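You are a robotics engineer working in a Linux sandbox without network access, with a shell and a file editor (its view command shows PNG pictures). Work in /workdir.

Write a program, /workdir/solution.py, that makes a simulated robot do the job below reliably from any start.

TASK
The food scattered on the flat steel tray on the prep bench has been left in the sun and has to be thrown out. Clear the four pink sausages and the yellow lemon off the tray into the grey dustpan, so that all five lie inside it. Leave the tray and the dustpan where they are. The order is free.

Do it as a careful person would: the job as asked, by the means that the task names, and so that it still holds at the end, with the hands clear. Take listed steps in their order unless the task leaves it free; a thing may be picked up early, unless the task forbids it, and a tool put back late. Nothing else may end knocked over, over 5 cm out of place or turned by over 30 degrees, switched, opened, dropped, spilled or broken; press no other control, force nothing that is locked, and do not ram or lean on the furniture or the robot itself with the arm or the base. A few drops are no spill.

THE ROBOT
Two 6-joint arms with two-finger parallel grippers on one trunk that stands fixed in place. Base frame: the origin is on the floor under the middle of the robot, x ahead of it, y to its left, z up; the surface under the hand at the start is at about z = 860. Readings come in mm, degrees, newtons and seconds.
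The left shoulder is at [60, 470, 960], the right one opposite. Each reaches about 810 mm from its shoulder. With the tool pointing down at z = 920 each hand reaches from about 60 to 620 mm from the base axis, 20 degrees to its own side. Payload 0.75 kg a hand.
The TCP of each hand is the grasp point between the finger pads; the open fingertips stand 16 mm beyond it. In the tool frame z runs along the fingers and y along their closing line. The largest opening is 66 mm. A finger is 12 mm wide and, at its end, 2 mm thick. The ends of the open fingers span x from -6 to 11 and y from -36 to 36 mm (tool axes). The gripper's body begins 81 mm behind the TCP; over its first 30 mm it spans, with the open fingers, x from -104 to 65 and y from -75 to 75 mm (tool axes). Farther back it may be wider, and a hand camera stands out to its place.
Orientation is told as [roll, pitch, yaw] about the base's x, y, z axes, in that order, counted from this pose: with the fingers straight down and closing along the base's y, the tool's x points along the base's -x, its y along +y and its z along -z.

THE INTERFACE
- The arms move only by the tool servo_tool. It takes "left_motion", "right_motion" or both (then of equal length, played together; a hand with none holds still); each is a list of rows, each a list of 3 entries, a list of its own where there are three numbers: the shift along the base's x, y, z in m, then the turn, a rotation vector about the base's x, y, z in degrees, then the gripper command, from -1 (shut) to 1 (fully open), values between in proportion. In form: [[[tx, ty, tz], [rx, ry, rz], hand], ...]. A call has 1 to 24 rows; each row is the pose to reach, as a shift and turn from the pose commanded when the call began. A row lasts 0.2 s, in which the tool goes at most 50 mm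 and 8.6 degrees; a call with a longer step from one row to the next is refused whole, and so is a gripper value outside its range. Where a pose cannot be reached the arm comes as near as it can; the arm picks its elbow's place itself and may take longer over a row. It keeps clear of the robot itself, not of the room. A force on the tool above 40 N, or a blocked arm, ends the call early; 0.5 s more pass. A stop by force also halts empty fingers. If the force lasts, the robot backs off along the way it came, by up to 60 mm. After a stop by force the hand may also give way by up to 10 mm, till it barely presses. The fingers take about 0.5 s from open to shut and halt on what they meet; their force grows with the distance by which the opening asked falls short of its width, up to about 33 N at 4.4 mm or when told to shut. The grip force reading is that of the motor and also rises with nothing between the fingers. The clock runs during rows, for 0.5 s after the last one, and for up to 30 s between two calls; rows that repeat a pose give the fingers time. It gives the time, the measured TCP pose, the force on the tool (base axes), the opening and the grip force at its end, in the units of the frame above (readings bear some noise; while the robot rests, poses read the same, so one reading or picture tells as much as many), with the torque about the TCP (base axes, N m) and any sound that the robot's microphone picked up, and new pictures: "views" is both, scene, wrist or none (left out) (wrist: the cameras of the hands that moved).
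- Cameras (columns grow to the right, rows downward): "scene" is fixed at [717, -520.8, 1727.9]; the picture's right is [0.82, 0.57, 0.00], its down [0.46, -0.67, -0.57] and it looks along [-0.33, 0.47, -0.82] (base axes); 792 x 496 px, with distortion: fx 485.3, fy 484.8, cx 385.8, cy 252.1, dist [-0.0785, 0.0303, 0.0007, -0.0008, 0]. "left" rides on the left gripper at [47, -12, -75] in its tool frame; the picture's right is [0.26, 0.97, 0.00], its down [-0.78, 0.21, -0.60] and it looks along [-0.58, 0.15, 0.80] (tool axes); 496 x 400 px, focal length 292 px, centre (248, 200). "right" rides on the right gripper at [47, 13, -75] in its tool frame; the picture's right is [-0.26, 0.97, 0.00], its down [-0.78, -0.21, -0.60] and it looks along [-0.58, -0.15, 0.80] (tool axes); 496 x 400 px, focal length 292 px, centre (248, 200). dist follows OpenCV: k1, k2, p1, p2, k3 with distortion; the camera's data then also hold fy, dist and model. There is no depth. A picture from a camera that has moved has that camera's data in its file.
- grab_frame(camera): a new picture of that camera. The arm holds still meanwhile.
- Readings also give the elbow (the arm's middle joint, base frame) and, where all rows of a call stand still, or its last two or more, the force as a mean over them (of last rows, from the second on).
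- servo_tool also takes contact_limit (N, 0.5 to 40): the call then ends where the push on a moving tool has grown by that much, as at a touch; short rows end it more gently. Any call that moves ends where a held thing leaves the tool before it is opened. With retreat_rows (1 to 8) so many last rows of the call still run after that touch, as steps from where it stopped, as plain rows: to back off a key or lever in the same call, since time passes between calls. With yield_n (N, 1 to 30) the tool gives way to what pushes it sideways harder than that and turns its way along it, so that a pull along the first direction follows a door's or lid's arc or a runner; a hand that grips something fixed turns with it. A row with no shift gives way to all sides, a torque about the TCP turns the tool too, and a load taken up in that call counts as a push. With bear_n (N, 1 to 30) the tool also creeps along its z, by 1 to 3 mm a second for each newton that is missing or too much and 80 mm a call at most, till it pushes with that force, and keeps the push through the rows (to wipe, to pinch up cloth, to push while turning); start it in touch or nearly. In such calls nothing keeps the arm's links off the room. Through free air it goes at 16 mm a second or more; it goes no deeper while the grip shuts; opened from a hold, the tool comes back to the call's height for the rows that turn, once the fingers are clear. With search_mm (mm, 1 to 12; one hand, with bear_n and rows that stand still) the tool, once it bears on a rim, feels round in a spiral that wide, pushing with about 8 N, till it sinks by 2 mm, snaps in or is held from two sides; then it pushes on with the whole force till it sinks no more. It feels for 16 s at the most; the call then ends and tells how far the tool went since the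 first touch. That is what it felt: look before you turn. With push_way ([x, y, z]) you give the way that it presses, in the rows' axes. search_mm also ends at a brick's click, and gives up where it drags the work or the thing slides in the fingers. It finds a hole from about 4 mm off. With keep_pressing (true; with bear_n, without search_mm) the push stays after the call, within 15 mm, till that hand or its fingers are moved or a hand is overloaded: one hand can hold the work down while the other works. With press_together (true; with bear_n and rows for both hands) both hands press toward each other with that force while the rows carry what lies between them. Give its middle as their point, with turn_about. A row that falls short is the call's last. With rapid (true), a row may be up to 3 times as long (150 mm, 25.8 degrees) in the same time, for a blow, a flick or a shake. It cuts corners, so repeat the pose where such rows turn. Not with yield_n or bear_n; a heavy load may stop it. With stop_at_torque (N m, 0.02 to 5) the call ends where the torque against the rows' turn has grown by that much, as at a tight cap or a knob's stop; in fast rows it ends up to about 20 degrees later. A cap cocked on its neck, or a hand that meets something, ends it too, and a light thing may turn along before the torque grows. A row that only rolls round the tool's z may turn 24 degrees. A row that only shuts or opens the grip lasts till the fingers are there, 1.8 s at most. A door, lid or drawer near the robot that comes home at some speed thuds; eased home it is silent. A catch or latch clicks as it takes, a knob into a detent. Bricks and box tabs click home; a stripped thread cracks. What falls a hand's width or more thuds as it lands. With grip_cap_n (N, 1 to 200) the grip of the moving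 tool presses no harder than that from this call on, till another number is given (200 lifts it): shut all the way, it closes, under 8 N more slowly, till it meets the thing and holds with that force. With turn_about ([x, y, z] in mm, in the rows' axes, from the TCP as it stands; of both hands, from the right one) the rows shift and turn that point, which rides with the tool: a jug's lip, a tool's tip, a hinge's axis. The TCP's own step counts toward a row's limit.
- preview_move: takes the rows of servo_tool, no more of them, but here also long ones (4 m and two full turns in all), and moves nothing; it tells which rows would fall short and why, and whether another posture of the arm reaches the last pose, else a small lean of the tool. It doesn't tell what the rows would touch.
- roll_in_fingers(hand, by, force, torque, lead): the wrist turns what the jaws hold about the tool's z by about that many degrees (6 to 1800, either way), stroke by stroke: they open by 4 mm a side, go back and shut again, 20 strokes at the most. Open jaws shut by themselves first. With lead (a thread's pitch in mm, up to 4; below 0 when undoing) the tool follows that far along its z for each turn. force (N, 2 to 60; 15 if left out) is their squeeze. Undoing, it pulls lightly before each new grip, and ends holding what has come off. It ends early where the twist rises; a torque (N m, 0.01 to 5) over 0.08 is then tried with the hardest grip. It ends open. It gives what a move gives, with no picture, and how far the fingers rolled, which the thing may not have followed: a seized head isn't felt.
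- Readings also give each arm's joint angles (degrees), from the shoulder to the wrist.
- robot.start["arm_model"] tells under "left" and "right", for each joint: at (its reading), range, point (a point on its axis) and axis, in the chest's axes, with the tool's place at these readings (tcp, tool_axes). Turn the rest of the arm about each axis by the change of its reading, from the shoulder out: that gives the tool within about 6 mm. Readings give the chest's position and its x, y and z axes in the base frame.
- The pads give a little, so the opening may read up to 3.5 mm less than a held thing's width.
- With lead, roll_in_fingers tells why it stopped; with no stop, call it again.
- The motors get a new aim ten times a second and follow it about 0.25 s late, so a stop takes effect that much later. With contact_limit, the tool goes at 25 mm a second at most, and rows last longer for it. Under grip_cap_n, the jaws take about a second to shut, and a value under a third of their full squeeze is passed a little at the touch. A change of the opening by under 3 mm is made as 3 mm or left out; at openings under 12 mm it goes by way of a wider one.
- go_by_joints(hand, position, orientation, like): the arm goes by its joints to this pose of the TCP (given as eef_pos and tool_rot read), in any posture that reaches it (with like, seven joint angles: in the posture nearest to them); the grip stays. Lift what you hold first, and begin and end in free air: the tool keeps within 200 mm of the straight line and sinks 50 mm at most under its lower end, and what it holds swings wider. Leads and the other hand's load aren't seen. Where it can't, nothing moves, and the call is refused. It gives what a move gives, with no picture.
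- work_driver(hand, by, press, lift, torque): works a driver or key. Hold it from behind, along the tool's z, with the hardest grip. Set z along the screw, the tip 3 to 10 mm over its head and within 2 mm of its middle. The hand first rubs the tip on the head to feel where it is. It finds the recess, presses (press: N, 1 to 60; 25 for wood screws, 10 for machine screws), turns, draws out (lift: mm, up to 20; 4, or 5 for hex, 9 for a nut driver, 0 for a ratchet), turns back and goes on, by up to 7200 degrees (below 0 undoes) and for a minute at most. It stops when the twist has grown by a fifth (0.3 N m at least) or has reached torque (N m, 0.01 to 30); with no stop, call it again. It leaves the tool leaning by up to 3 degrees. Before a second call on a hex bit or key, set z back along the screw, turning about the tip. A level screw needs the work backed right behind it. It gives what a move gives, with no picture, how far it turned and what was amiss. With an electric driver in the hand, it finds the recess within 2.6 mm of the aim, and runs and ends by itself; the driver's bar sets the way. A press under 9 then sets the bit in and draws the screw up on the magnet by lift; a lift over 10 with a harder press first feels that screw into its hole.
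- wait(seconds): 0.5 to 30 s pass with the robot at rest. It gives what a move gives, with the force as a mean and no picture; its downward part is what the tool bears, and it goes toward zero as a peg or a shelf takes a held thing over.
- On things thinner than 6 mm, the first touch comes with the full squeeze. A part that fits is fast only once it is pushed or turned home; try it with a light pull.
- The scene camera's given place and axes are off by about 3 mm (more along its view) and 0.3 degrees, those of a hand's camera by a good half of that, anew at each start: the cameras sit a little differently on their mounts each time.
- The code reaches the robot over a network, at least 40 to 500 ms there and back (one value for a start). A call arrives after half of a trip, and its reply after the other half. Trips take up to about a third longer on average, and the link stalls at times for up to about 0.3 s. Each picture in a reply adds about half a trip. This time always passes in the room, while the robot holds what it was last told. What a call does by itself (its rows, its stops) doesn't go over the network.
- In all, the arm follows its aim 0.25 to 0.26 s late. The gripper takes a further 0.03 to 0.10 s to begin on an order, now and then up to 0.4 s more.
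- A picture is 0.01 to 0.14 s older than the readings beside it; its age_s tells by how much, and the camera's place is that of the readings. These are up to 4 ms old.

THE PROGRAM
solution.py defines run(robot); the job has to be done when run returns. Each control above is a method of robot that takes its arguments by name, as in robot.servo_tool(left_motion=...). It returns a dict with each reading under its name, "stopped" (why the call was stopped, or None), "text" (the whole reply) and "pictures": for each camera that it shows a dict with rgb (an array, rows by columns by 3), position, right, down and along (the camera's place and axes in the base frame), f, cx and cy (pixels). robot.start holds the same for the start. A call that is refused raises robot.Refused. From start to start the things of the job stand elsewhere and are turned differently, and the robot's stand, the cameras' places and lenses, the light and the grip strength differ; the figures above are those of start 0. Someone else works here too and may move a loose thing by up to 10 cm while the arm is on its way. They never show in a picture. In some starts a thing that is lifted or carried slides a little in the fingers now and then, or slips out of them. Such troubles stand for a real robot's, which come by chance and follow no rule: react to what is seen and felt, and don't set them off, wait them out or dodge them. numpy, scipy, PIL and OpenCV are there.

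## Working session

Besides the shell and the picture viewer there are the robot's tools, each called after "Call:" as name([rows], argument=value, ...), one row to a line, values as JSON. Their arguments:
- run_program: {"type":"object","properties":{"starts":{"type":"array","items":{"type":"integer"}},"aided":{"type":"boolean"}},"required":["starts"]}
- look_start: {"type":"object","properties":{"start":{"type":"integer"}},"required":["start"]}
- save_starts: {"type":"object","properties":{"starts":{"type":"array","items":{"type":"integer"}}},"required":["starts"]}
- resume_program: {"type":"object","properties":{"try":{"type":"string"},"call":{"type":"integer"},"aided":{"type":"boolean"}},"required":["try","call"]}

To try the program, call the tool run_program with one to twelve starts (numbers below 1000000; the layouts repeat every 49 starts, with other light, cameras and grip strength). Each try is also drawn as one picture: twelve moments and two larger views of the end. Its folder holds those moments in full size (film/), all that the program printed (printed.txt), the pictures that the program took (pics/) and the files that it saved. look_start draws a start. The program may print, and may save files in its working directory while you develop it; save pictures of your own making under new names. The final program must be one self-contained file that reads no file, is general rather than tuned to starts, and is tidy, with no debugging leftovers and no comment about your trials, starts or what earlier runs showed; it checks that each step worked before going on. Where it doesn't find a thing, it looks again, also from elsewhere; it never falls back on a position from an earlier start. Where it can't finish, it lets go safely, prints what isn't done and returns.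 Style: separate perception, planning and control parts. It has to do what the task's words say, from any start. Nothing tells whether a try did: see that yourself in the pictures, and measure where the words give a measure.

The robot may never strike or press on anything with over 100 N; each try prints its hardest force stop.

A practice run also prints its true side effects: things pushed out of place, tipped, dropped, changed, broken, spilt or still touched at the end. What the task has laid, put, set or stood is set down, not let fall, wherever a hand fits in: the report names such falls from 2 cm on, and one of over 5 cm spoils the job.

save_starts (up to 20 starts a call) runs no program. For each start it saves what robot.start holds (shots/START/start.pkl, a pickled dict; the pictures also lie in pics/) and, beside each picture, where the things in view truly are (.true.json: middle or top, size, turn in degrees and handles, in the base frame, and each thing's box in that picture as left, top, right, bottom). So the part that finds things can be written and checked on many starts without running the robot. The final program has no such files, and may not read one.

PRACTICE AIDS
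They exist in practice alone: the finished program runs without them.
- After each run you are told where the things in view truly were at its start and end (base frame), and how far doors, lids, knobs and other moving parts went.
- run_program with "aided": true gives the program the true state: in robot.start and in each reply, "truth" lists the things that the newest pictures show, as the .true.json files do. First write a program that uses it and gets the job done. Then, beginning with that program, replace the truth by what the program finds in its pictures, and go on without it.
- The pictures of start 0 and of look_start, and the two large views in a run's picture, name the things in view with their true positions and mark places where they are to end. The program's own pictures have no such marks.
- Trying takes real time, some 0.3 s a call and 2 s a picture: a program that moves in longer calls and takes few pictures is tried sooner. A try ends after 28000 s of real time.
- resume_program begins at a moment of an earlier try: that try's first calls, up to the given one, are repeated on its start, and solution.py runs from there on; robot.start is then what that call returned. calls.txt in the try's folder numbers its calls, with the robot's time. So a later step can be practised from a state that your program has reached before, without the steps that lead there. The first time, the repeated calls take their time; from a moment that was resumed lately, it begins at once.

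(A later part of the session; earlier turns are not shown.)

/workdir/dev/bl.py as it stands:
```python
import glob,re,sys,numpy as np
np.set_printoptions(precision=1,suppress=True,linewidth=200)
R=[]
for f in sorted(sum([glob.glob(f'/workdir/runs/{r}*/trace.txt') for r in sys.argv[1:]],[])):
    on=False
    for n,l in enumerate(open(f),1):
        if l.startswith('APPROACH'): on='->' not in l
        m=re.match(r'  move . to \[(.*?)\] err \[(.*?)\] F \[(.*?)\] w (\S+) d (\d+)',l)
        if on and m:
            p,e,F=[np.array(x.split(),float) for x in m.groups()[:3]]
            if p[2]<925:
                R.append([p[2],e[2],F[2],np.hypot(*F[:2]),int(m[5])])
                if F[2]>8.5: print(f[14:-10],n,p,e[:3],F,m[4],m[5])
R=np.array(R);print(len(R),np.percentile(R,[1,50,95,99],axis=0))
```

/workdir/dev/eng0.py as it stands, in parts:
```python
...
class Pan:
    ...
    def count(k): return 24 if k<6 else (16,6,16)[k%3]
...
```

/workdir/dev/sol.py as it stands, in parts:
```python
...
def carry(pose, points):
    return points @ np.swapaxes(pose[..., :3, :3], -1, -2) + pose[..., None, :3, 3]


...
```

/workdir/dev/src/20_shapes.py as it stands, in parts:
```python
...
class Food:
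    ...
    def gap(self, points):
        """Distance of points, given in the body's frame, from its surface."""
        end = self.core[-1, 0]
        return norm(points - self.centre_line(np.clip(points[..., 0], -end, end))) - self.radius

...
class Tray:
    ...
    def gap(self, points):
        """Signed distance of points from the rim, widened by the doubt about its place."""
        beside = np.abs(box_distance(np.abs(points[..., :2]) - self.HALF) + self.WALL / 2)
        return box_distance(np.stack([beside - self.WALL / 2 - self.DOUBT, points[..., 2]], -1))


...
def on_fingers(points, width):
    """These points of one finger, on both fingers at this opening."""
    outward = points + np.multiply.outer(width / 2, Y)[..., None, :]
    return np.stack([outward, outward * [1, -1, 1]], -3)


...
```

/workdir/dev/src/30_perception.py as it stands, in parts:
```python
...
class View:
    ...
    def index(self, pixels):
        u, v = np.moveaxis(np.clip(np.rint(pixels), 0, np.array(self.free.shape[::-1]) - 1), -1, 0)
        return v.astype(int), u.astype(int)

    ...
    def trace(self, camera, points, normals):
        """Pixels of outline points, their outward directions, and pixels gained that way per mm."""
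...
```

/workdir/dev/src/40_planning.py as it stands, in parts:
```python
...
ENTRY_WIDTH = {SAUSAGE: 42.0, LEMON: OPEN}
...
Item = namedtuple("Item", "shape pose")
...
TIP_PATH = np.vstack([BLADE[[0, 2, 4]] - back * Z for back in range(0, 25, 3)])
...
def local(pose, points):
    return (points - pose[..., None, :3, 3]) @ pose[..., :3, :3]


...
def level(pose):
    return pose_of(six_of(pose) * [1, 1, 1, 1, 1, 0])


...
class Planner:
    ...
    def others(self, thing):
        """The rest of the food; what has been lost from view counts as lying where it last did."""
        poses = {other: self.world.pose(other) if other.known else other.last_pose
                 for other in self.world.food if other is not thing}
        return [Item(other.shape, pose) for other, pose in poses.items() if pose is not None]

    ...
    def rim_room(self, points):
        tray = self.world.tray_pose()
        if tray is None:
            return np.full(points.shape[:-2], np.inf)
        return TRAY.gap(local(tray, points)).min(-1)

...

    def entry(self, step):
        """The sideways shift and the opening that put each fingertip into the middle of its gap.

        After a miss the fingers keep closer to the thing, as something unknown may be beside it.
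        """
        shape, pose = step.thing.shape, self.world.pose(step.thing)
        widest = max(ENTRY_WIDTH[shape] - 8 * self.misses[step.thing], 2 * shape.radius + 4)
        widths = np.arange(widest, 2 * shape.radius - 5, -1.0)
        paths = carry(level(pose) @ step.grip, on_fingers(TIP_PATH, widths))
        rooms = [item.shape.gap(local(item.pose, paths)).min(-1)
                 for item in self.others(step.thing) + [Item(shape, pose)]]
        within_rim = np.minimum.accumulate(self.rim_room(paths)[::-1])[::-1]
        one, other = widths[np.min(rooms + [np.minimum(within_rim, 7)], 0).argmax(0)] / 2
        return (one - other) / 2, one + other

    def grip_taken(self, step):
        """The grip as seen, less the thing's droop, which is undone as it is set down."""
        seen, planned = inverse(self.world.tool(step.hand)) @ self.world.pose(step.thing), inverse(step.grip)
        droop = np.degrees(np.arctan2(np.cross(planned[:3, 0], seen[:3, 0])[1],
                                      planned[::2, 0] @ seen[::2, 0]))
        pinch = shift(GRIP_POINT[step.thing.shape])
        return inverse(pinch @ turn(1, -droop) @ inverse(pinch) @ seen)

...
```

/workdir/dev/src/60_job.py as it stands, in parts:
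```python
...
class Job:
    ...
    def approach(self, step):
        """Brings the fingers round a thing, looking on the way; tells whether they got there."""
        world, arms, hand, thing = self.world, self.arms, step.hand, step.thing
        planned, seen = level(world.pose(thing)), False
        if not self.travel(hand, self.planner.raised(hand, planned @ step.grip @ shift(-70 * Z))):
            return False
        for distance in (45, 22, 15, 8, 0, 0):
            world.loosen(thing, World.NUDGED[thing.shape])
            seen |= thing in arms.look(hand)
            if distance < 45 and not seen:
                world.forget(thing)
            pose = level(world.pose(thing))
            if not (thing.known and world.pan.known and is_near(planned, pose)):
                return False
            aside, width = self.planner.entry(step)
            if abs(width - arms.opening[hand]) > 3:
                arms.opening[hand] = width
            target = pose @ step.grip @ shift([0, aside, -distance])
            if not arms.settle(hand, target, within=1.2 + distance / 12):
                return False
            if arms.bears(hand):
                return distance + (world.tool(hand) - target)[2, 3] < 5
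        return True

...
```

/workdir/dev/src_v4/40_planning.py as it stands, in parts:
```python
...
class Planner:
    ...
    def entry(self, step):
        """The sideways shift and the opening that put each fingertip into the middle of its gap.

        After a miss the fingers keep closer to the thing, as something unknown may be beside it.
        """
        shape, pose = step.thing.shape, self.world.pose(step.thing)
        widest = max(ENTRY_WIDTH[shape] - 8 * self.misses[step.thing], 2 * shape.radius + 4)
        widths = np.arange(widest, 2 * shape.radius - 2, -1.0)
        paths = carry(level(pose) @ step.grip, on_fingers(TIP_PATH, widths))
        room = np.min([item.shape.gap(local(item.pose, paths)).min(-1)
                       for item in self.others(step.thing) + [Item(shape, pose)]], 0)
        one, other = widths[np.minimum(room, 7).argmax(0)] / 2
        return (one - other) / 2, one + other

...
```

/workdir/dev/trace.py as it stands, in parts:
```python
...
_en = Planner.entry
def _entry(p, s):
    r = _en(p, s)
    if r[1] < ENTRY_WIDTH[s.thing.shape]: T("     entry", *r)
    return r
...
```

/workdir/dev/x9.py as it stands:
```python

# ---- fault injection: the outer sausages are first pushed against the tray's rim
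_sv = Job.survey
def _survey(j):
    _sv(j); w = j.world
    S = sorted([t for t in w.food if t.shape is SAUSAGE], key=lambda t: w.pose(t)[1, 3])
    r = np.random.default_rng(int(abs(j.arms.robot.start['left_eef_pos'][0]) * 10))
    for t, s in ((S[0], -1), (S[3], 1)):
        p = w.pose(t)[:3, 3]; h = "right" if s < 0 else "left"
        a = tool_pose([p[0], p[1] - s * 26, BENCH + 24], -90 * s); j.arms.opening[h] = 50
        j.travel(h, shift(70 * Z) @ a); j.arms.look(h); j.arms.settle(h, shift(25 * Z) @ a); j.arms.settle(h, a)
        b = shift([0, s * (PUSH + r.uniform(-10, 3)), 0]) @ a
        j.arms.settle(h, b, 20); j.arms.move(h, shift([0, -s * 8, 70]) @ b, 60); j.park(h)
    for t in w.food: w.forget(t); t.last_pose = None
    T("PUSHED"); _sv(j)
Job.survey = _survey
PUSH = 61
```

Call:
run_program(starts=[98,100,102,104,107], aided=true)

```text
start 98: the program ran to its end; ended at 333 s after 214 calls; force stops 0; side effects: none; picture: runs/024_start98/film.png
truly, at the start (base frame, mm): lemon middle [340.0, -15.0, 892.0], turned 0.0 degrees; dustpan middle [635.0, -61.0, 892.0], turned 93.0 degrees; sausage middle [350.0, -140.0, 876.0], turned 2.0 degrees; sausage middle [360.0, -80.0, 876.0], turned -2.0 degrees; sausage middle [345.0, 45.0, 876.0], turned 2.0 degrees; sausage middle [350.0, 100.0, 876.0], turned 0.0 degrees; steel tray middle [350.0, -20.0, 870.0], turned -90.0 degrees; potato middle [370.0, 280.0, 886.0], turned 0.0 degrees
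truly, at the end (base frame, mm): lemon middle [558.0, -38.0, 892.0], turned 43.0 degrees; dustpan middle [631.0, -59.0, 892.0], turned 92.0 degrees; sausage middle [601.0, 41.0, 877.0], turned -27.0 degrees; sausage middle [638.0, -42.0, 876.0], turned 37.0 degrees; sausage middle [684.0, 21.0, 876.0], turned -48.0 degrees; sausage middle [571.0, 19.0, 876.0], turned -18.0 degrees; potato middle [370.0, 280.0, 886.0], turned 0.0 degrees; steel tray middle [350.0, -18.0, 870.0], turned -90.0 degrees; serving spoon middle [330.0, 700.0, 871.0], turned -90.0 degrees; berry bowl middle [570.0, 485.0, 894.0], turned -90.0 degrees; small enamel baking dish middle [625.0, 325.0, 890.0], turned 0.0 degrees
truly, parts that move: middle bench drawer slides from 0 (shut) to 360 (open) mm: 0 at the start, 0 to 0 on the way, 0 at the end; dial turns from 0 (shut) to 355 (open) degrees: 0 at the start, 0 to 0 on the way, 0 at the end
The four sausages and the lemon lie in the dustpan.

start 100: the program ran to its end; ended at 350 s after 250 calls; force stops 0; side effects: none; picture: runs/024_start100/film.png
truly, at the start (base frame, mm): lemon middle [340.0, -65.0, 892.0], turned 0.0 degrees; dustpan middle [676.0, -24.0, 892.0], turned -94.0 degrees; sausage middle [350.0, -190.0, 876.0], turned 2.0 degrees; sausage middle [360.0, -130.0, 876.0], turned -2.0 degrees; sausage middle [345.0, -5.0, 876.0], turned 2.0 degrees; sausage middle [350.0, 50.0, 876.0], turned 0.0 degrees; steel tray middle [350.0, -70.0, 870.0], turned -90.0 degrees; potato middle [370.0, 230.0, 886.0], turned 0.0 degrees
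truly, at the end (base frame, mm): lemon middle [607.0, -114.0, 892.0], turned 17.0 degrees; dustpan middle [676.0, -24.0, 892.0], turned -94.0 degrees; sausage middle [706.0, -126.0, 877.0], turned -1.0 degrees; sausage middle [712.0, -92.0, 876.0], turned 4.0 degrees; sausage middle [678.0, -54.0, 876.0], turned 4.0 degrees; sausage middle [614.0, -35.0, 876.0], turned 25.0 degrees; potato middle [370.0, 230.0, 886.0], turned 0.0 degrees; serving spoon middle [330.0, 650.0, 871.0], turned -90.0 degrees; steel tray middle [350.0, -70.0, 870.0], turned -90.0 degrees; berry bowl middle [570.0, 435.0, 894.0], turned -90.0 degrees
truly, parts that move: middle bench drawer slides from 0 (shut) to 360 (open) mm: 0 at the start, 0 to 0 on the way, 0 at the end; dial turns from 0 (shut) to 355 (open) degrees: 0 at the start, 0 to 0 on the way, 0 at the end; igniter button slides from 0 (shut) to 6 (open) mm: -0 at the start, -0 to -0 on the way, -0 at the end
The four sausages and the lemon lie in the dustpan.

start 102: the program ran to its end; ended at 394 s after 220 calls; force stops 0; side effects: none; picture: runs/024_start102/film.png
truly, at the start (base frame, mm): lemon middle [340.0, 35.0, 892.0], turned 0.0 degrees; dustpan middle [653.0, -59.0, 892.0], turned 88.0 degrees; sausage middle [350.0, -90.0, 876.0], turned 2.0 degrees; sausage middle [360.0, -30.0, 876.0], turned -2.0 degrees; sausage middle [345.0, 95.0, 876.0], turned 2.0 degrees; sausage middle [350.0, 150.0, 876.0], turned 0.0 degrees; steel tray middle [350.0, 30.0, 870.0], turned -90.0 degrees; potato middle [370.0, 330.0, 886.0], turned 0.0 degrees; small enamel baking dish middle [625.0, 375.0, 890.0], turned 0.0 degrees
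truly, at the end (base frame, mm): lemon middle [577.0, 23.0, 892.0], turned -126.0 degrees; dustpan middle [653.0, -59.0, 892.0], turned 88.0 degrees; sausage middle [597.0, -53.0, 876.0], turned -13.0 degrees; sausage middle [647.0, -36.0, 876.0], turned -23.0 degrees; sausage middle [673.0, -1.0, 876.0], turned -22.0 degrees; sausage middle [681.0, 43.0, 877.0], turned -16.0 degrees; potato middle [370.0, 330.0, 886.0], turned 0.0 degrees; steel tray middle [349.0, 29.0, 870.0], turned -90.0 degrees; berry bowl middle [570.0, 535.0, 894.0], turned -90.0 degrees; small enamel baking dish middle [625.0, 375.0, 890.0], turned 0.0 degrees
truly, parts that move: igniter button slides from 0 (shut) to 6 (open) mm: -0 at the start, -0 to -0 on the way, -0 at the end; dial turns from 0 (shut) to 355 (open) degrees: 0 at the start, 0 to 0 on the way, 0 at the end
The four sausages and the lemon lie in the dustpan.

start 104: the program ran to its end; ended at 536 s after 312 calls; force stops 0; side effects: none; picture: runs/024_start104/film.png
truly, at the start (base frame, mm): lemon middle [340.0, 35.0, 892.0], turned 0.0 degrees; dustpan middle [633.0, 70.0, 892.0], turned 89.0 degrees; sausage middle [350.0, -90.0, 876.0], turned 2.0 degrees; sausage middle [360.0, -30.0, 876.0], turned -2.0 degrees; sausage middle [345.0, 95.0, 876.0], turned 2.0 degrees; sausage middle [350.0, 150.0, 876.0], turned 0.0 degrees; potato middle [370.0, 330.0, 886.0], turned 0.0 degrees; steel tray middle [350.0, 30.0, 870.0], turned -90.0 degrees; small enamel baking dish middle [625.0, 375.0, 890.0], turned 0.0 degrees
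truly, at the end (base frame, mm): lemon middle [700.0, 158.0, 893.0], turned -32.0 degrees; dustpan middle [633.0, 70.0, 892.0], turned 89.0 degrees; sausage middle [574.0, 111.0, 876.0], turned 152.0 degrees; sausage middle [583.0, 66.0, 876.0], turned -8.0 degrees; sausage middle [595.0, 154.0, 876.0], turned 173.0 degrees; sausage middle [672.0, 91.0, 876.0], turned -37.0 degrees; potato middle [370.0, 330.0, 886.0], turned 0.0 degrees; steel tray middle [350.0, 30.0, 870.0], turned -90.0 degrees; small enamel baking dish middle [625.0, 375.0, 890.0], turned 0.0 degrees
truly, parts that move: dial turns from 0 (shut) to 355 (open) degrees: 0 at the start, 0 to 0 on the way, 0 at the end; igniter button slides from 0 (shut) to 6 (open) mm: -0 at the start, -0 to -0 on the way, -0 at the end
The four sausages and the lemon lie in the dustpan.

start 107: the program ran to its end; ended at 330 s after 241 calls; force stops 0; side effects: none; picture: runs/024_start107/film.png
truly, at the start (base frame, mm): lemon middle [340.0, 35.0, 892.0], turned 0.0 degrees; dustpan middle [665.0, 40.0, 892.0], turned 79.0 degrees; sausage middle [350.0, -90.0, 876.0], turned 2.0 degrees; sausage middle [360.0, -30.0, 876.0], turned -2.0 degrees; sausage middle [345.0, 95.0, 876.0], turned 2.0 degrees; sausage middle [350.0, 150.0, 876.0], turned 0.0 degrees; steel tray middle [350.0, 30.0, 870.0], turned -90.0 degrees; potato middle [370.0, 330.0, 886.0], turned 0.0 degrees
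truly, at the end (base frame, mm): lemon middle [610.0, 139.0, 892.0], turned -8.0 degrees; dustpan middle [665.0, 40.0, 892.0], turned 79.0 degrees; sausage middle [613.0, 51.0, 876.0], turned -21.0 degrees; sausage middle [718.0, 127.0, 877.0], turned -34.0 degrees; sausage middle [702.0, 78.0, 876.0], turned -50.0 degrees; sausage middle [622.0, 91.0, 876.0], turned -22.0 degrees; potato middle [370.0, 330.0, 886.0], turned 0.0 degrees; steel tray middle [350.0, 30.0, 870.0], turned -90.0 degrees; small enamel baking dish middle [625.0, 375.0, 890.0], turned 0.0 degrees
truly, parts that move: dial turns from 0 (shut) to 355 (open) degrees: 0 at the start, 0 to 0 on the way, 0 at the end; igniter button slides from 0 (shut) to 6 (open) mm: -0 at the start, -0 to -0 on the way, -0 at the end
The four sausages and the lemon lie in the dustpan.
```

```bash
cd /workdir/dev; python3 mv.py 024; for k in 98 100 102 104 107; do echo "== $k"; grep -E "^STEP|entry|APPROACH ->|grip . 0 \{'|PUSHED|AIM -> F|LOWER -> F" ../runs/024_start$k/trace.txt | sed -e 's/cpu=.*//' -e "s/{'grip_cap_n': 12.0}//" | awk '/entry/{e=sprintf("e(%.1f,%.0f)",$2,$3);next} /STEP/{printf "\n%s %s%s %s", $2,substr($3,1,1),$4, (index($0,"relay")?"relay":""); e=""; next} /APPROACH/{printf " %s %s",e,$3;next} /grip/{printf " w=%s",$5;next} {printf " %s",$1}' ; echo; done; python3 bl.py 024
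```

```text
024_start100 6-7:s(0,-57,0) 6-7:s(67,43,0) 7-8:s(0,6,0) 17-18:s(0,3,0) 30-31:s(1,5,0) 36-37:s*(3,6,-13) 86-87:l*(10,-4,-9)
024_start102 6-7:s(-1,-58,0) 6-7:s(66,-13,0) 7-8:s(7,21,0) 49-50:s(2,2,0) 56-57:s(1,7,3) 75-76:l*(-1,-7,-15)
024_start104 6-7:s(-1,-61,0) 7-8:s(0,54,0)
024_start107 6-7:s(0,-55,0) 7-8:s(-1,57,0) 17-18:s(0,3,0) 43-44:s(1,-3,0) 56-57:s(0,6,0) 63-64:l(7,-12,0) 64-65:s(0,6,0) 83-84:l*(1,-7,-12)
024_start98 6-7:s(-1,-57,0) 7-8:l(6,-9,0) 7-8:s(-1,63,0) 36-37:s*(1,-6,-24) 49-50:d(-3,-1,0) 49-50:s(-3,-1,0) 49-50:s(-3,-2,0) 62-63:s(0,3,0) 62-63:s(1,3,0) 62-63:d(0,4,0) 62-63:s(2,4,0)
== 98
 PUSHED
left s3   True w=23.5
right s4  e(-0.8,40) True w=22.9
right s2  e(3.8,34) True w=23.2
left s1  e(-4.8,32) True w=22.9
right l0   True w=52.5
== 100
 PUSHED
right s2   True w=23.5
right s4  e(3.8,34) True w=23.3
right s1   True w=23.3
left s3 relay e(-3.2,36) True w=23.3
right s3   True w=23.5
right l0   True w=55.0
== 102
 PUSHED
left s3   True w=22.9
left s1   True w=22.3
left s2   True w=22.9
right s4  e(3.5,35) True w=22.9
left l0   True w=54.5
== 104
 PUSHED
left s1   True w=23.3
left s2   True w=23.7
left s4  e(-3.8,34) True w=23.2
right s3 relay e(-5.2,32) False
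right s3 relay e(-3.2,28) False
right s3 relay e(-1.8,24) False
right s3 relay e(-1.8,24) False
right s3 relay e(-1.0,26) True w=23.1
left s3  e(0.0,28) True w=23.2
left l0   True w=54.8
== 107
 PUSHED
left s2   True w=23.4
left s1   True w=23.7
left s3  e(-4.8,32) True w=23.7
right s4 relay e(-3.8,34) True w=22.7 AIM
left s4  e(2.8,36) True w=22.7
left l0   True w=52.2
024_start102 156 [307.1  97.3 885.3] [0.7 0.1 1.4] [-1.3  1.3 10.9] 41.5 387
024_start102 160 [306.1  97.  885.2] [ 0.2 -1.   1.7] [-2.4 12.1  8.9] 41.5 388
024_start102 161 [306.1  97.  885.2] [ 0.4 -1.1  1.7] [-0.5  1.4 11.8] 41.5 388
024_start104 333 [ 350.7 -143.2  894.2] [ 0.1 -0.4  4.4] [ 3.4  2.9 12.6] 31.3 457
024_start104 359 [ 354.7 -145.   895. ] [ 0.4 -0.5  2.9] [ 5.   1.6 11.3] 28.2 480
024_start104 385 [ 354.8 -146.5  895.2] [ 0.8 -0.2  2.9] [ 6.   5.5 10.6] 24.6 480
024_start104 386 [ 354.8 -146.5  895.2] [0.8 0.3 1.9] [ 9.1  5.9 16.1] 24.8 479
024_start104 412 [ 355.2 -146.4  895.4] [-0.6  0.1  2.6] [ 7.6  5.7 11.2] 25.0 479
024_start104 442 [ 354.1 -145.6  887.7] [ 0.6 -0.   2.2] [3.5 1.8 9. ] 25.2 476
222 [[884.3  -2.8  -8.5   0.7 272.6]
 [894.9   0.3   3.1   9.  474. ]
 [917.7   2.3   7.8  24.5 569.7]
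 [922.7   3.1  11.7  32.1 583. ]]
```

```bash
cd /workdir/dev; sed -n 318,336p ../runs/024_start104/trace.txt | cut -c1-170; sed -n 378,388p ../runs/024_start104/trace.txt | cut -c1-170; cat mix.py
```

```text
  look 59 right t=308 cpu=0.1 ....+. [-0.2 -0.2 -0.6 -0.   0.   0. ]
     vs truth 0:5,-3,-0,0 1:8,-3,-0,-6 2:5,-2,1,-1 3:3,-2,0,-0 4:4,-1,0,-1 5:5,-2,0,-0
     entry -5.25 31.5
  move r to [ 348.9 -143.1  930.8] err [ 0.3 -0.3  3.3 -0.8  0.   0.1] F [2.8 2.8 6.9] w 31.0 d 472 
  look 60 right t=310 cpu=0.1 ....+. [-0.2  0.  -0.2  0.   0.   0. ]
     vs truth 0:5,-3,-0,0 1:9,-4,-0,-7 2:5,-2,1,-1 3:3,-2,0,-0 4:4,-1,0,-1 5:5,-2,0,-0
     entry -5.25 31.5
  move r to [ 349.5 -143.   908. ] err [-0.1 -0.1 -0.4 -0.4  0.3  0.2] F [3.  4.6 6.5] w 31.0 d 462 
  look 61 right t=312 cpu=0.1 ....+. [-0.1  0.  -0.2  0.   0.  -0. ]
     vs truth 0:5,-3,-0,0 1:9,-4,-0,-7 2:5,-2,1,-1 3:3,-2,0,-0 4:5,-1,1,-1 5:5,-2,0,-0
     entry -5.25 31.5
  move r to [ 350.4 -143.3  901.1] err [-0.1 -0.7  1.2  0.1  0.2  0. ] F [1.7 3.6 6.4] w 31.0 d 459 
  look 62 right t=314 cpu=0.1 ....+. [-0.   0.  -0.2  0.   0.  -0. ]
     vs truth 0:5,-3,-0,0 1:9,-4,-0,-7 2:5,-2,1,-1 3:3,-2,0,-0 4:6,-1,1,-1 5:5,-2,0,-0
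     entry -5.25 31.5
  move r to [ 350.7 -143.2  894.2] err [ 0.1 -0.4  4.4  0.3 -0.4 -0. ] F [ 3.4  2.9 12.6] w 31.3 d 457 
APPROACH -> False
  move r to [ 350.8 -143.6  953. ] err [-0.7  0.9 -2.9 -0.2  0.   0.2] F [-1.2 -1.5 -9.5] w 31.0 d 476 
   search n=2 side=None cost=0.8 worst=0.7 [   2.4   19.5   -1.1   39.1   53.2    2.  -110.8    0.4   -2.8    1. ]
  look 69 right t=346 cpu=0.1 ....+. [-0.  0. -0. -0.  0.  0.]
     vs truth 0:5,-2,-0,0 1:10,-4,-1,-10 2:5,-2,1,-1 3:3,-2,0,-0 4:6,-1,1,-1 5:5,-1,0,-0
     entry -1.5 24.7
  move r to [ 355.3 -146.6  902.1] err [-0.8  0.1 -0.2 -0.   0.2 -0. ] F [-0.5 -0.8  4.3] w 24.4 d 481 
  look 70 right t=348 cpu=0.1 ....+. [-0.  0.  0. -0. -0.  0.]
     vs truth 0:5,-2,-0,0 1:10,-4,-1,-10 2:5,-2,1,-1 3:3,-2,0,-0 4:7,-1,1,-1 5:5,-1,0,-0
     entry -1.75 24.2
  move r to [ 354.8 -146.5  895.2] err [ 0.8 -0.2  2.9 -0.1 -0.3  0.1] F [ 6.   5.5 10.6] w 24.6 d 480 
  move r to [ 354.8 -146.5  895.2] err [ 0.8  0.3  1.9  0.2 -0.3 -0. ] F [ 9.1  5.9 16.1] w 24.8 d 479 
APPROACH -> False
  move r to [ 355.6 -146.3  954.1] err [-0.3  0.6 -4.1 -0.   0.2  0.2] F [-1.3 -2.4 -8.5] w 24.4 d 497 
import sys,glob,cv2,numpy as np
from dbg import sheet
ims=[]
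for a in sys.argv[2:]:
    r,ks=a.split(':');d=sorted(glob.glob('/workdir/runs/*'+r))[-1]
    for k in ks.split(','):
        i=cv2.imread(f'{d}/v{int(k):03d}.jpg');ims.append(cv2.resize(i,(496,int(i.shape[0]*496/i.shape[1]))))
sheet(ims,int(sys.argv[1]))
```

```bash
cd /workdir/dev; python3 mix.py 3 024_start104:58,62,66,70,74,78
```

```text
(no output)
```

View /workdir/dev/m0.png

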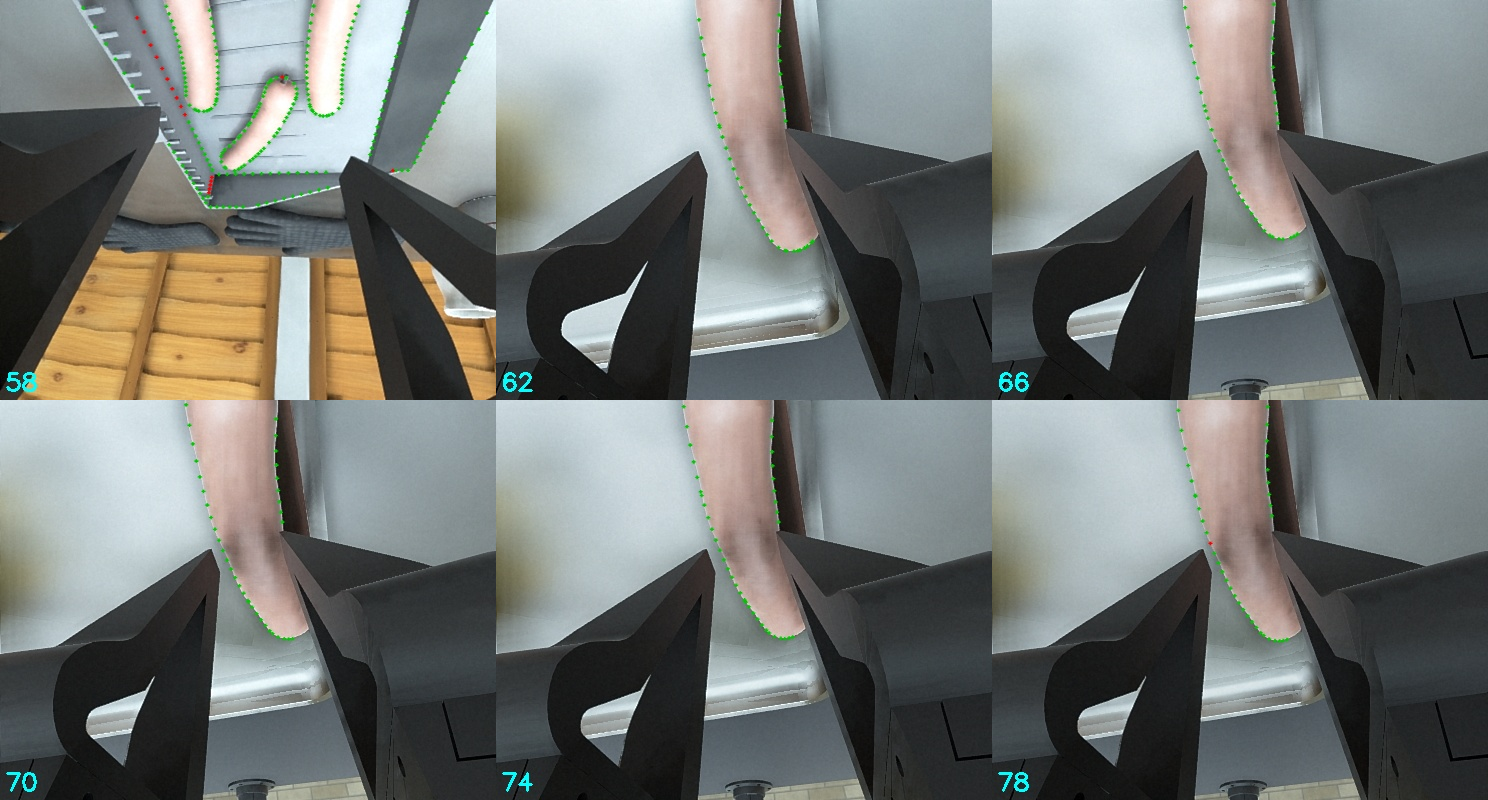

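```bash
cd /workdir/dev; python3 - <<'EOF'
def sub(f,a,b):
    s=open('src/'+f).read(); assert s.count(a)==1,(f,a,s.count(a)); open('src/'+f,'w').write(s.replace(a,b))
s=open('src/40_planning.py').read()
a=s.index('    def entry(self, step):');b=s.index('    def grip_taken')
s=s[:a]+'''    def entry(self, step, opening):
        """The sideways shift and the opening that put each fingertip into the middle of its gap.

        The fingers stay within the tray's rim. After a miss they keep closer to the thing, as
        something unknown may be beside it. The present opening is kept if it is nearly right.
        """
        shape, pose = step.thing.shape, self.world.pose(step.thing)
        widest = max(ENTRY_WIDTH[shape] - 8 * self.misses[step.thing], 2 * shape.radius + 4)
        widths = np.arange(2 * shape.radius - 2, widest + 0.5)
        paths = carry(level(pose) @ step.grip, on_fingers(TIP_PATH, np.minimum(widths, widest)))
        room = np.min([item.shape.gap(local(item.pose, paths)).min(-1)
                       for item in self.others(step.thing) + [Item(shape, pose)]], 0)
        past_rim = np.minimum.accumulate(self.rim_room(paths)) < 0
        room[past_rim & (widths[:, None] > 2 * shape.radius + 2.5)] = -np.inf
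        one, other = np.minimum(widths, widest)[::-1][np.minimum(room[::-1], 7).argmax(0)] / 2
        opening = opening if abs(one + other - opening) <= 3 else one + other
        return np.sign(one - other) * (opening / 2 - min(one, other)), opening

'''+s[b:]
s=s.replace('''        widths = np.arange(2 * shape.radius - 2, widest + 0.5)
        paths = carry(level(pose) @ step.grip, on_fingers(TIP_PATH, np.minimum(widths, widest)))
''','''        widths = np.arange(widest, 2 * shape.radius - 2, -1.0)
        paths = carry(level(pose) @ step.grip, on_fingers(TIP_PATH, widths))
''').replace('''        past_rim = np.minimum.accumulate(self.rim_room(paths)) < 0
''','''        past_rim = np.minimum.accumulate(self.rim_room(paths)[::-1])[::-1] < 0
''').replace('''np.minimum(widths, widest)[::-1][np.minimum(room[::-1], 7).argmax(0)] / 2''','''widths[np.minimum(room, 7).argmax(0)] / 2''').replace("2 * shape.radius + 2.5","2 * shape.radius + 2.1")
open('src/40_planning.py','w').write(s)
sub('60_job.py','''            aside, width = self.planner.entry(step)
            if abs(width - arms.opening[hand]) > 3:
                arms.opening[hand] = width
''','''            aside, arms.opening[hand] = self.planner.entry(step, arms.opening[hand])
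''')
s=open('trace.py').read().replace('''def _entry(p, s):
    r = _en(p, s)''','''def _entry(p, s, o):
    r = _en(p, s, o)''');open('trace.py','w').write(s)
EOF
sed -n '/def entry/,/def grip_taken/p' src/40_planning.py; ./build.sh trace.py x9.py
cat > st.sh <<'EOF'
for d in ../runs/$1*; do echo -n "${d##*_}:"; grep -E "^STEP|entry|APPROACH ->|grip . 0 \{'|AIM -> F|LOWER -> F" $d/trace.txt | sed -e 's/cpu=.*//' -e "s/{'grip_cap_n': 12.0}//" | awk '/entry/{e=sprintf("e(%.1f,%.0f)",$2,$3);next} /STEP/{printf " | %s %s%s%s", substr($2,1,1),substr($3,1,1),$4, (index($0,"relay")?" relay":""); e=""; next} /APPROACH/{printf " %s%s",e,($3=="True"?"":" MISS");next} /grip/{printf " %s",$5;next} {printf " %s",$1}' ; echo; done
EOF
chmod +x st.sh
```

```text
    def entry(self, step, opening):
        """The sideways shift and the opening that put each fingertip into the middle of its gap.

        The fingers stay within the tray's rim. After a miss they keep closer to the thing, as
        something unknown may be beside it. The present opening is kept if it is nearly right.
        """
        shape, pose = step.thing.shape, self.world.pose(step.thing)
        widest = max(ENTRY_WIDTH[shape] - 8 * self.misses[step.thing], 2 * shape.radius + 4)
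        widths = np.arange(widest, 2 * shape.radius - 2, -1.0)
        paths = carry(level(pose) @ step.grip, on_fingers(TIP_PATH, widths))
        room = np.min([item.shape.gap(local(item.pose, paths)).min(-1)
                       for item in self.others(step.thing) + [Item(shape, pose)]], 0)
        past_rim = np.minimum.accumulate(self.rim_room(paths)[::-1])[::-1] < 0
        room[past_rim & (widths[:, None] > 2 * shape.radius + 2.1)] = -np.inf
        one, other = widths[np.minimum(room, 7).argmax(0)] / 2
        opening = opening if abs(one + other - opening) <= 3 else one + other
        return np.sign(one - other) * (opening / 2 - min(one, other)), opening

    def grip_taken(self, step):
```

Call:
run_program(starts=[104,109,111,113,115], aided=true)

```text
start 104: the program ran to its end; ended at 435 s after 250 calls; force stops 0; side effects: none; picture: runs/025_start104/film.png
truly, at the start (base frame, mm): lemon middle [340.0, 35.0, 892.0], turned 0.0 degrees; dustpan middle [633.0, 70.0, 892.0], turned 89.0 degrees; sausage middle [350.0, -90.0, 876.0], turned 2.0 degrees; sausage middle [360.0, -30.0, 876.0], turned -2.0 degrees; sausage middle [345.0, 95.0, 876.0], turned 2.0 degrees; sausage middle [350.0, 150.0, 876.0], turned 0.0 degrees; potato middle [370.0, 330.0, 886.0], turned 0.0 degrees; steel tray middle [350.0, 30.0, 870.0], turned -90.0 degrees; small enamel baking dish middle [625.0, 375.0, 890.0], turned 0.0 degrees
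truly, at the end (base frame, mm): lemon middle [558.0, 154.0, 893.0], turned -51.0 degrees; dustpan middle [633.0, 70.0, 892.0], turned 89.0 degrees; sausage middle [650.0, 166.0, 877.0], turned 171.0 degrees; sausage middle [577.0, 67.0, 876.0], turned -10.0 degrees; sausage middle [657.0, 81.0, 876.0], turned -24.0 degrees; sausage middle [664.0, 129.0, 876.0], turned 1.0 degrees; potato middle [370.0, 330.0, 886.0], turned 0.0 degrees; steel tray middle [350.0, 30.0, 870.0], turned -90.0 degrees; small enamel baking dish middle [625.0, 375.0, 890.0], turned 0.0 degrees
truly, parts that move: dial turns from 0 (shut) to 355 (open) degrees: 0 at the start, 0 to 0 on the way, 0 at the end; igniter button slides from 0 (shut) to 6 (open) mm: -0 at the start, -0 to -0 on the way, -0 at the end
The four sausages and the lemon lie in the dustpan.

start 109: the program ran to its end; ended at 335 s after 199 calls; force stops 0; side effects: none; picture: runs/025_start109/film.png
truly, at the start (base frame, mm): lemon middle [340.0, 85.0, 892.0], turned 0.0 degrees; dustpan middle [648.0, -10.0, 892.0], turned 94.0 degrees; sausage middle [350.0, -40.0, 876.0], turned 2.0 degrees; sausage middle [360.0, 20.0, 876.0], turned -2.0 degrees; sausage middle [345.0, 145.0, 876.0], turned 2.0 degrees; sausage middle [350.0, 200.0, 876.0], turned 0.0 degrees; steel tray middle [350.0, 80.0, 870.0], turned -90.0 degrees; potato middle [370.0, 380.0, 886.0], turned 0.0 degrees
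truly, at the end (base frame, mm): lemon middle [572.0, 71.0, 892.0], turned 3.0 degrees; dustpan middle [648.0, -6.0, 892.0], turned 93.0 degrees; sausage middle [594.0, 27.0, 876.0], turned -12.0 degrees; sausage middle [677.0, 80.0, 876.0], turned -30.0 degrees; sausage middle [596.0, -16.0, 876.0], turned -4.0 degrees; sausage middle [677.0, 35.0, 876.0], turned -27.0 degrees; potato middle [370.0, 380.0, 886.0], turned 0.0 degrees; steel tray middle [350.0, 80.0, 870.0], turned -90.0 degrees; igniter button middle [500.0, -500.0, 812.0], slid to -0.0 (shut 0.0, open 6.0)
truly, parts that move: dial turns from 0 (shut) to 355 (open) degrees: 0 at the start, 0 to 0 on the way, 0 at the end; igniter button slides from 0 (shut) to 6 (open) mm: -0 at the start, -0 to -0 on the way, -0 at the end
The four sausages and the lemon lie in the dustpan.

start 111: the program ran to its end; ended at 475 s after 257 calls; force stops 0; side effects: none; picture: runs/025_start111/film.png
truly, at the start (base frame, mm): lemon middle [340.0, 35.0, 892.0], turned 0.0 degrees; dustpan middle [636.0, 56.0, 892.0], turned -87.0 degrees; sausage middle [350.0, -90.0, 876.0], turned 2.0 degrees; sausage middle [360.0, -30.0, 876.0], turned -2.0 degrees; sausage middle [345.0, 95.0, 876.0], turned 2.0 degrees; sausage middle [350.0, 150.0, 876.0], turned 0.0 degrees; steel tray middle [350.0, 30.0, 870.0], turned -90.0 degrees; potato middle [370.0, 330.0, 886.0], turned 0.0 degrees
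truly, at the end (base frame, mm): lemon middle [563.0, -23.0, 892.0], turned -54.0 degrees; dustpan middle [637.0, 54.0, 892.0], turned -87.0 degrees; sausage middle [665.0, -5.0, 876.0], turned -156.0 degrees; sausage middle [666.0, -49.0, 877.0], turned 2.0 degrees; sausage middle [640.0, 31.0, 876.0], turned 18.0 degrees; sausage middle [579.0, 53.0, 876.0], turned 22.0 degrees; potato middle [370.0, 330.0, 886.0], turned 0.0 degrees; steel tray middle [350.0, 32.0, 870.0], turned -90.0 degrees; small enamel baking dish middle [625.0, 375.0, 890.0], turned 0.0 degrees; igniter button middle [500.0, -550.0, 812.0], slid to -0.0 (shut 0.0, open 6.0)
truly, parts that move: dial turns from 0 (shut) to 355 (open) degrees: 0 at the start, 0 to 0 on the way, 0 at the end; igniter button slides from 0 (shut) to 6 (open) mm: -0 at the start, -0 to -0 on the way, -0 at the end
The four sausages and the lemon lie in the dustpan.

start 113: the program ran to its end; ended at 401 s after 245 calls; force stops 0; side effects: none; picture: runs/025_start113/film.png
truly, at the start (base frame, mm): lemon middle [390.0, -15.0, 892.0], turned 0.0 degrees; dustpan middle [709.0, -145.0, 892.0], turned 87.0 degrees; sausage middle [400.0, -140.0, 876.0], turned 2.0 degrees; sausage middle [410.0, -80.0, 876.0], turned -2.0 degrees; sausage middle [395.0, 45.0, 876.0], turned 2.0 degrees; sausage middle [400.0, 100.0, 876.0], turned 0.0 degrees; steel tray middle [400.0, -20.0, 870.0], turned -90.0 degrees; potato middle [420.0, 280.0, 886.0], turned 0.0 degrees
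truly, at the end (base frame, mm): lemon middle [643.0, -132.0, 892.0], turned 42.0 degrees; dustpan middle [709.0, -145.0, 892.0], turned 87.0 degrees; sausage middle [654.0, -72.0, 876.0], turned 17.0 degrees; sausage middle [737.0, -74.0, 876.0], turned 30.0 degrees; sausage middle [661.0, -36.0, 877.0], turned 7.0 degrees; sausage middle [727.0, -132.0, 877.0], turned 41.0 degrees; potato middle [420.0, 280.0, 886.0], turned 0.0 degrees; serving spoon middle [380.0, 700.0, 871.0], turned -90.0 degrees; steel tray middle [400.0, -20.0, 870.0], turned -90.0 degrees
truly, parts that move: middle bench drawer slides from 0 (shut) to 360 (open) mm: 0 at the start, 0 to 0 on the way, 0 at the end; igniter button slides from 0 (shut) to 6 (open) mm: -0 at the start, -0 to -0 on the way, -0 at the end; dial turns from 0 (shut) to 355 (open) degrees: 0 at the start, 0 to 0 on the way, 0 at the end
The four sausages and the lemon lie in the dustpan.

start 115: the program ran to its end; ended at 387 s after 213 calls; force stops 0; side effects: none; picture: runs/025_start115/film.png
truly, at the start (base frame, mm): lemon middle [340.0, 85.0, 892.0], turned 0.0 degrees; dustpan middle [655.0, -21.0, 892.0], turned 97.0 degrees; sausage middle [350.0, -40.0, 876.0], turned 2.0 degrees; sausage middle [360.0, 20.0, 876.0], turned -2.0 degrees; sausage middle [345.0, 145.0, 876.0], turned 2.0 degrees; sausage middle [350.0, 200.0, 876.0], turned 0.0 degrees; steel tray middle [350.0, 80.0, 870.0], turned -90.0 degrees; potato middle [370.0, 380.0, 886.0], turned 0.0 degrees
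truly, at the end (base frame, mm): lemon middle [622.0, 59.0, 892.0], turned -21.0 degrees; dustpan middle [655.0, -21.0, 892.0], turned 97.0 degrees; sausage middle [572.0, 38.0, 876.0], turned -57.0 degrees; sausage middle [668.0, -5.0, 876.0], turned -22.0 degrees; sausage middle [700.0, 59.0, 876.0], turned -46.0 degrees; sausage middle [602.0, -33.0, 876.0], turned 177.0 degrees; potato middle [370.0, 380.0, 886.0], turned 0.0 degrees; steel tray middle [350.0, 80.0, 870.0], turned -90.0 degrees; igniter button middle [500.0, -500.0, 812.0], slid to -0.0 (shut 0.0, open 6.0); small enamel baking dish middle [625.0, 425.0, 890.0], turned 0.0 degrees
truly, parts that move: dial turns from 0 (shut) to 355 (open) degrees: 0 at the start, 0 to 0 on the way, 0 at the end; igniter button slides from 0 (shut) to 6 (open) mm: -0 at the start, -0 to -0 on the way, -0 at the end
The four sausages and the lemon lie in the dustpan.
```

```bash
cd /workdir/dev; python3 mv.py 025; ./st.sh 025; python3 bl.py 025; python3 ends.py 3 025; cat ends.py
```

```text
025_start104 6-7:s(0,-61,0) 7-8:s(-1,55,0)
025_start109 6-7:s(-1,-60,0) 7-8:s(1,50,0) 30-31:l(6,-11,0) 43-44:s(0,3,0) 75-76:l*(1,-10,-14)
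025_start111 6-7:s(-59,1,0) 7-8:s(-1,56,0) 57-58:l(6,-11,0) 75-76:s(4,-4,0) 75-76:s*(-1,7,-13)
025_start113 6-7:s(1,-56,0) 7-8:s(-1,56,0) 17-18:s(1,5,0) 56-57:s(0,-3,0) 66-67:l(6,-11,0) 67-68:s(0,3,0) 73-74:s*(12,-8,-21) 86-87:l*(6,-2,-17)
025_start115 6-7:s(0,-61,0) 7-8:s(-1,55,0) 29-30:l(7,-10,0) 43-44:s(-1,-3,1) 56-57:s(1,3,0)
start104: | l s1  23.7 | l s4 e(-3.5,35) 22.7 | l s2  23.7 | r s3 relay e(-4.2,34) 23.0 | l s3  23.2 | l l0  54.6
start109: | l s4 e(-2.5,39) 23.4 | l s1  23.7 | l s3 e(1.8,34) 23.0 | l s2 e(-2.0,40) 23.7 | l l0  52.2
start111: | r s1  22.5 | r s2  23.4 | r s3  23.4 | l s4 relay e(4.2,34) 23.1 | r s4  23.4 | l l0  52.2
start113: | r s4 e(2.8,34) 23.8 | r s1  22.7 | r s2  23.2 | l s3 relay e(-4.2,34) 23.6 | r s3  22.7 | r l0  52.7
start115: | l s4  23.0 | l s3  23.0 | l s2 e(2.2,34) 22.0 | l s1 e(3.2,34) 22.7 | l l0  52.6
025_start111 317 [356.1 206.6 886.3] [-0.9 -1.7  2.2] [ 5.3 -5.1 10.9] 33.6 438
025_start111 319 [356.1 206.6 886.3] [-0.7 -1.5  1.9] [-3.5 -1.6  9. ] 33.3 439
025_start111 324 [356.4 207.1 886.3] [-0.8 -2.1  1.1] [ 2.5 -7.7 15.8] 33.0 439
171 [[885.4  -2.6  -8.2   1.3 261.4]
 [896.4   0.    3.2   9.1 470. ]
 [917.7   1.9   7.2  23.1 569. ]
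 [920.4   3.3   9.6  25.2 572. ]]
import sys,glob,cv2,numpy as np
from dbg import sheet
ims=[]
for d in sorted(sum([glob.glob('/workdir/runs/'+a+'*') for a in sys.argv[2:]],[])):
    v=sorted(glob.glob(d+'/v*.jpg')) or sorted(glob.glob(d+'/pics/*.png'))
    f=cv2.imread(d+'/film.png');a=f[600:1000,0:640];b=cv2.imread(v[-1]);b=cv2.resize(b,(int(b.shape[1]*400/b.shape[0]),400))[:,:496]
    im=np.hstack([a,b]);cv2.putText(im,d.split('/')[-1],(5,25),0,0.8,(255,255,0),2);ims.append(cv2.resize(im,None,fx=0.75,fy=0.75,interpolation=cv2.INTER_AREA))
sheet(ims,int(sys.argv[1]))
```

```bash
cd /workdir/dev; rm -rf src_v5; cp -r src src_v5; awk 'length > 100 {print FILENAME":"FNR": "$0}' src/*.py | sed 's/^src\///' | cut -c1-3,12-200; python3 -m pyflakes sol.py 2>&1 | head; python3 -m pycodestyle --version 2>&1 | head -1
```

```text
10_.py:107:     return (shift(shoulder_at(SIDE[hand])) @ turn(2, waist) @ turn(1, shoulder) @ shift(UPPER_ARM * Z)
30_on.py:61:             for ends, radii in (((shoulder_at(SIDE[hand]), elbow), (45, 45)), ((elbow, wrist), (45, 45)),
30_on.py:62:                                 ((wrist, palm), (60, 95)), ((palm, tip), (70, 35)), (across, (40, 30))):
30_on.py:75:             cv2.fillConvexPoly(covered, cv2.convexHull(self.project(mount, part).astype(np.int32)), 1)
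30_on.py:123:         fine = np.clip(0.5 * (before - after) / np.minimum(before - 2 * at + after, -1e-6), -0.5, 0.5)
30_on.py:211:         self.state, self.covariance, self.seen, self.matched = state, covariance, Counter(), Counter()
30_on.py:214:                 self.seen[thing], self.matched[thing] = len(offsets), weights @ (np.abs(offsets) < close)
30_on.py:222:                 if seen >= (60 if thing.shape is DUSTPAN else 20) and self.matched[thing] < share * seen]
30_on.py:225:         return [thing for thing, seen in self.seen.items() if self.matched[thing] > max(12, 0.45 * seen)]
30_on.py:320:         return self.tool(view.camera, state) @ shift(state[self.mount_error[view.camera]]) @ view.mount
30_on.py:323:         """Takes in new readings; the part of the error that depends on posture fades with travel."""
30_on.py:379:         pixels = view.project(self.camera(view, state), carry(self.pose(thing, state), thing.shape.core))
30_on.py:392:             clear = view.shows(view.project(camera, points)) & (sight[:, 2] > 0.55 * norm(sight) - 85)
30_on.py:426:                         - self.sensitivity(lambda s: self.camera(view, s), state, slots, points, gains))
30_on.py:431:             pixels, outward, gains = view.trace(mount, *finger_edges(view.width).outline(mount[:3, 3]))
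30_on.py:452:                                        jacobian.T @ (trust * offsets) - prior @ (state - self.state))
30_on.py:460:         spins = np.stack(np.meshgrid(angles, angles, angles[::2]), -1).reshape(-1, 3) @ camera[:3, :3].T
30_on.py:475:                    for x, y, yaw in best_matches(plan, lip_pattern, -0.5, 3, 5) for flip in (0, 180)]
30_on.py:506:             return sum((view.nearest_edges(thing.shape.signal, pixels, outward, 5, True)[1] - 0.5).sum()
30_on.py:518:         grid = np.meshgrid(np.arange(-12, 13, 4), np.arange(-60, 61, 4), 0, np.arange(-6, 6.1, 1.5), 0, 0)
30_on.py:521:         return poses[view.support(DARK, view.project(camera, carry(poses, points[clear])), outward).argmax()]
30_on.py:524:         """Tries new guesses at a thing; adopts and returns a clearly better fit, else the given one."""
40_.py:21: FINGER_HULL = np.vstack([np.linspace(BLADE[0], KNUCKLE[0], 7), np.linspace(BLADE[0], BLADE[5], 7)[1:],
40_.py:34:     return carry(tool, on_fingers(FINGER_HULL, width).reshape(-1, 3)), carry(tool, LEFT_BODY_HULL * mirror)
40_.py:67:         faults += [lack(shape.gap(local(pose, points)).min(-1), room, 2.5) for shape, pose in others]
40_.py:153:         sides = np.sign(spans[-1] - spans[1] + random.normal(0, 60) + random.normal(0, 30, len(spots)))
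40_.py:159:             moves += [[15, 35, 0, *spots[index], 6, np.degrees(np.arctan2(y, x)) + swing, 0, 0, side]]
40_.py:182:             cost, moves = self.solve([moves, *fresh, *(self.varied(moves, random) for _ in range(30))])
40_.py:257:         packing = Packing(world.pose(world.pan), filter(self.in_pan, self.others(first)), loads, **bonds)
40_.py:294:         return cost, Step(hand, thing, flip, grip_pose(thing.shape, flip, moves[0, GRIP]), None), moves
40_.py:333:         seen, planned = inverse(self.world.tool(step.hand)) @ self.world.pose(step.thing), inverse(step.grip)
40_.py:343:         self.moves = packing.search(moves, self.random, effort if len(moves) == len(self.moves) else 3)[1]
50_py:28:     return np.r_[2 * outward + 0.05 * (radius - 370) * Z, 0.0043 * (radius - 315) * np.cross(outward, Z)]
50_py:92:             if norm(error[:3]) < within and norm(error[3:]) < 1 or error[2] < 0 and self.bears(hand):
60_83:         return self.see_pan(hand) and is_near(expected, world.pose(world.pan)) and self.hover(step, 0)
60_64:         return "not seen in the dustpan: " + ", ".join(left) if left else "the last check wasn't made."
60_74:     print("The four sausages and the lemon lie in the dustpan." if done else "Not done: " + job.shortfall())
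python3.13: No module named pyflakes
python3.13: No module named pycodestyle
```

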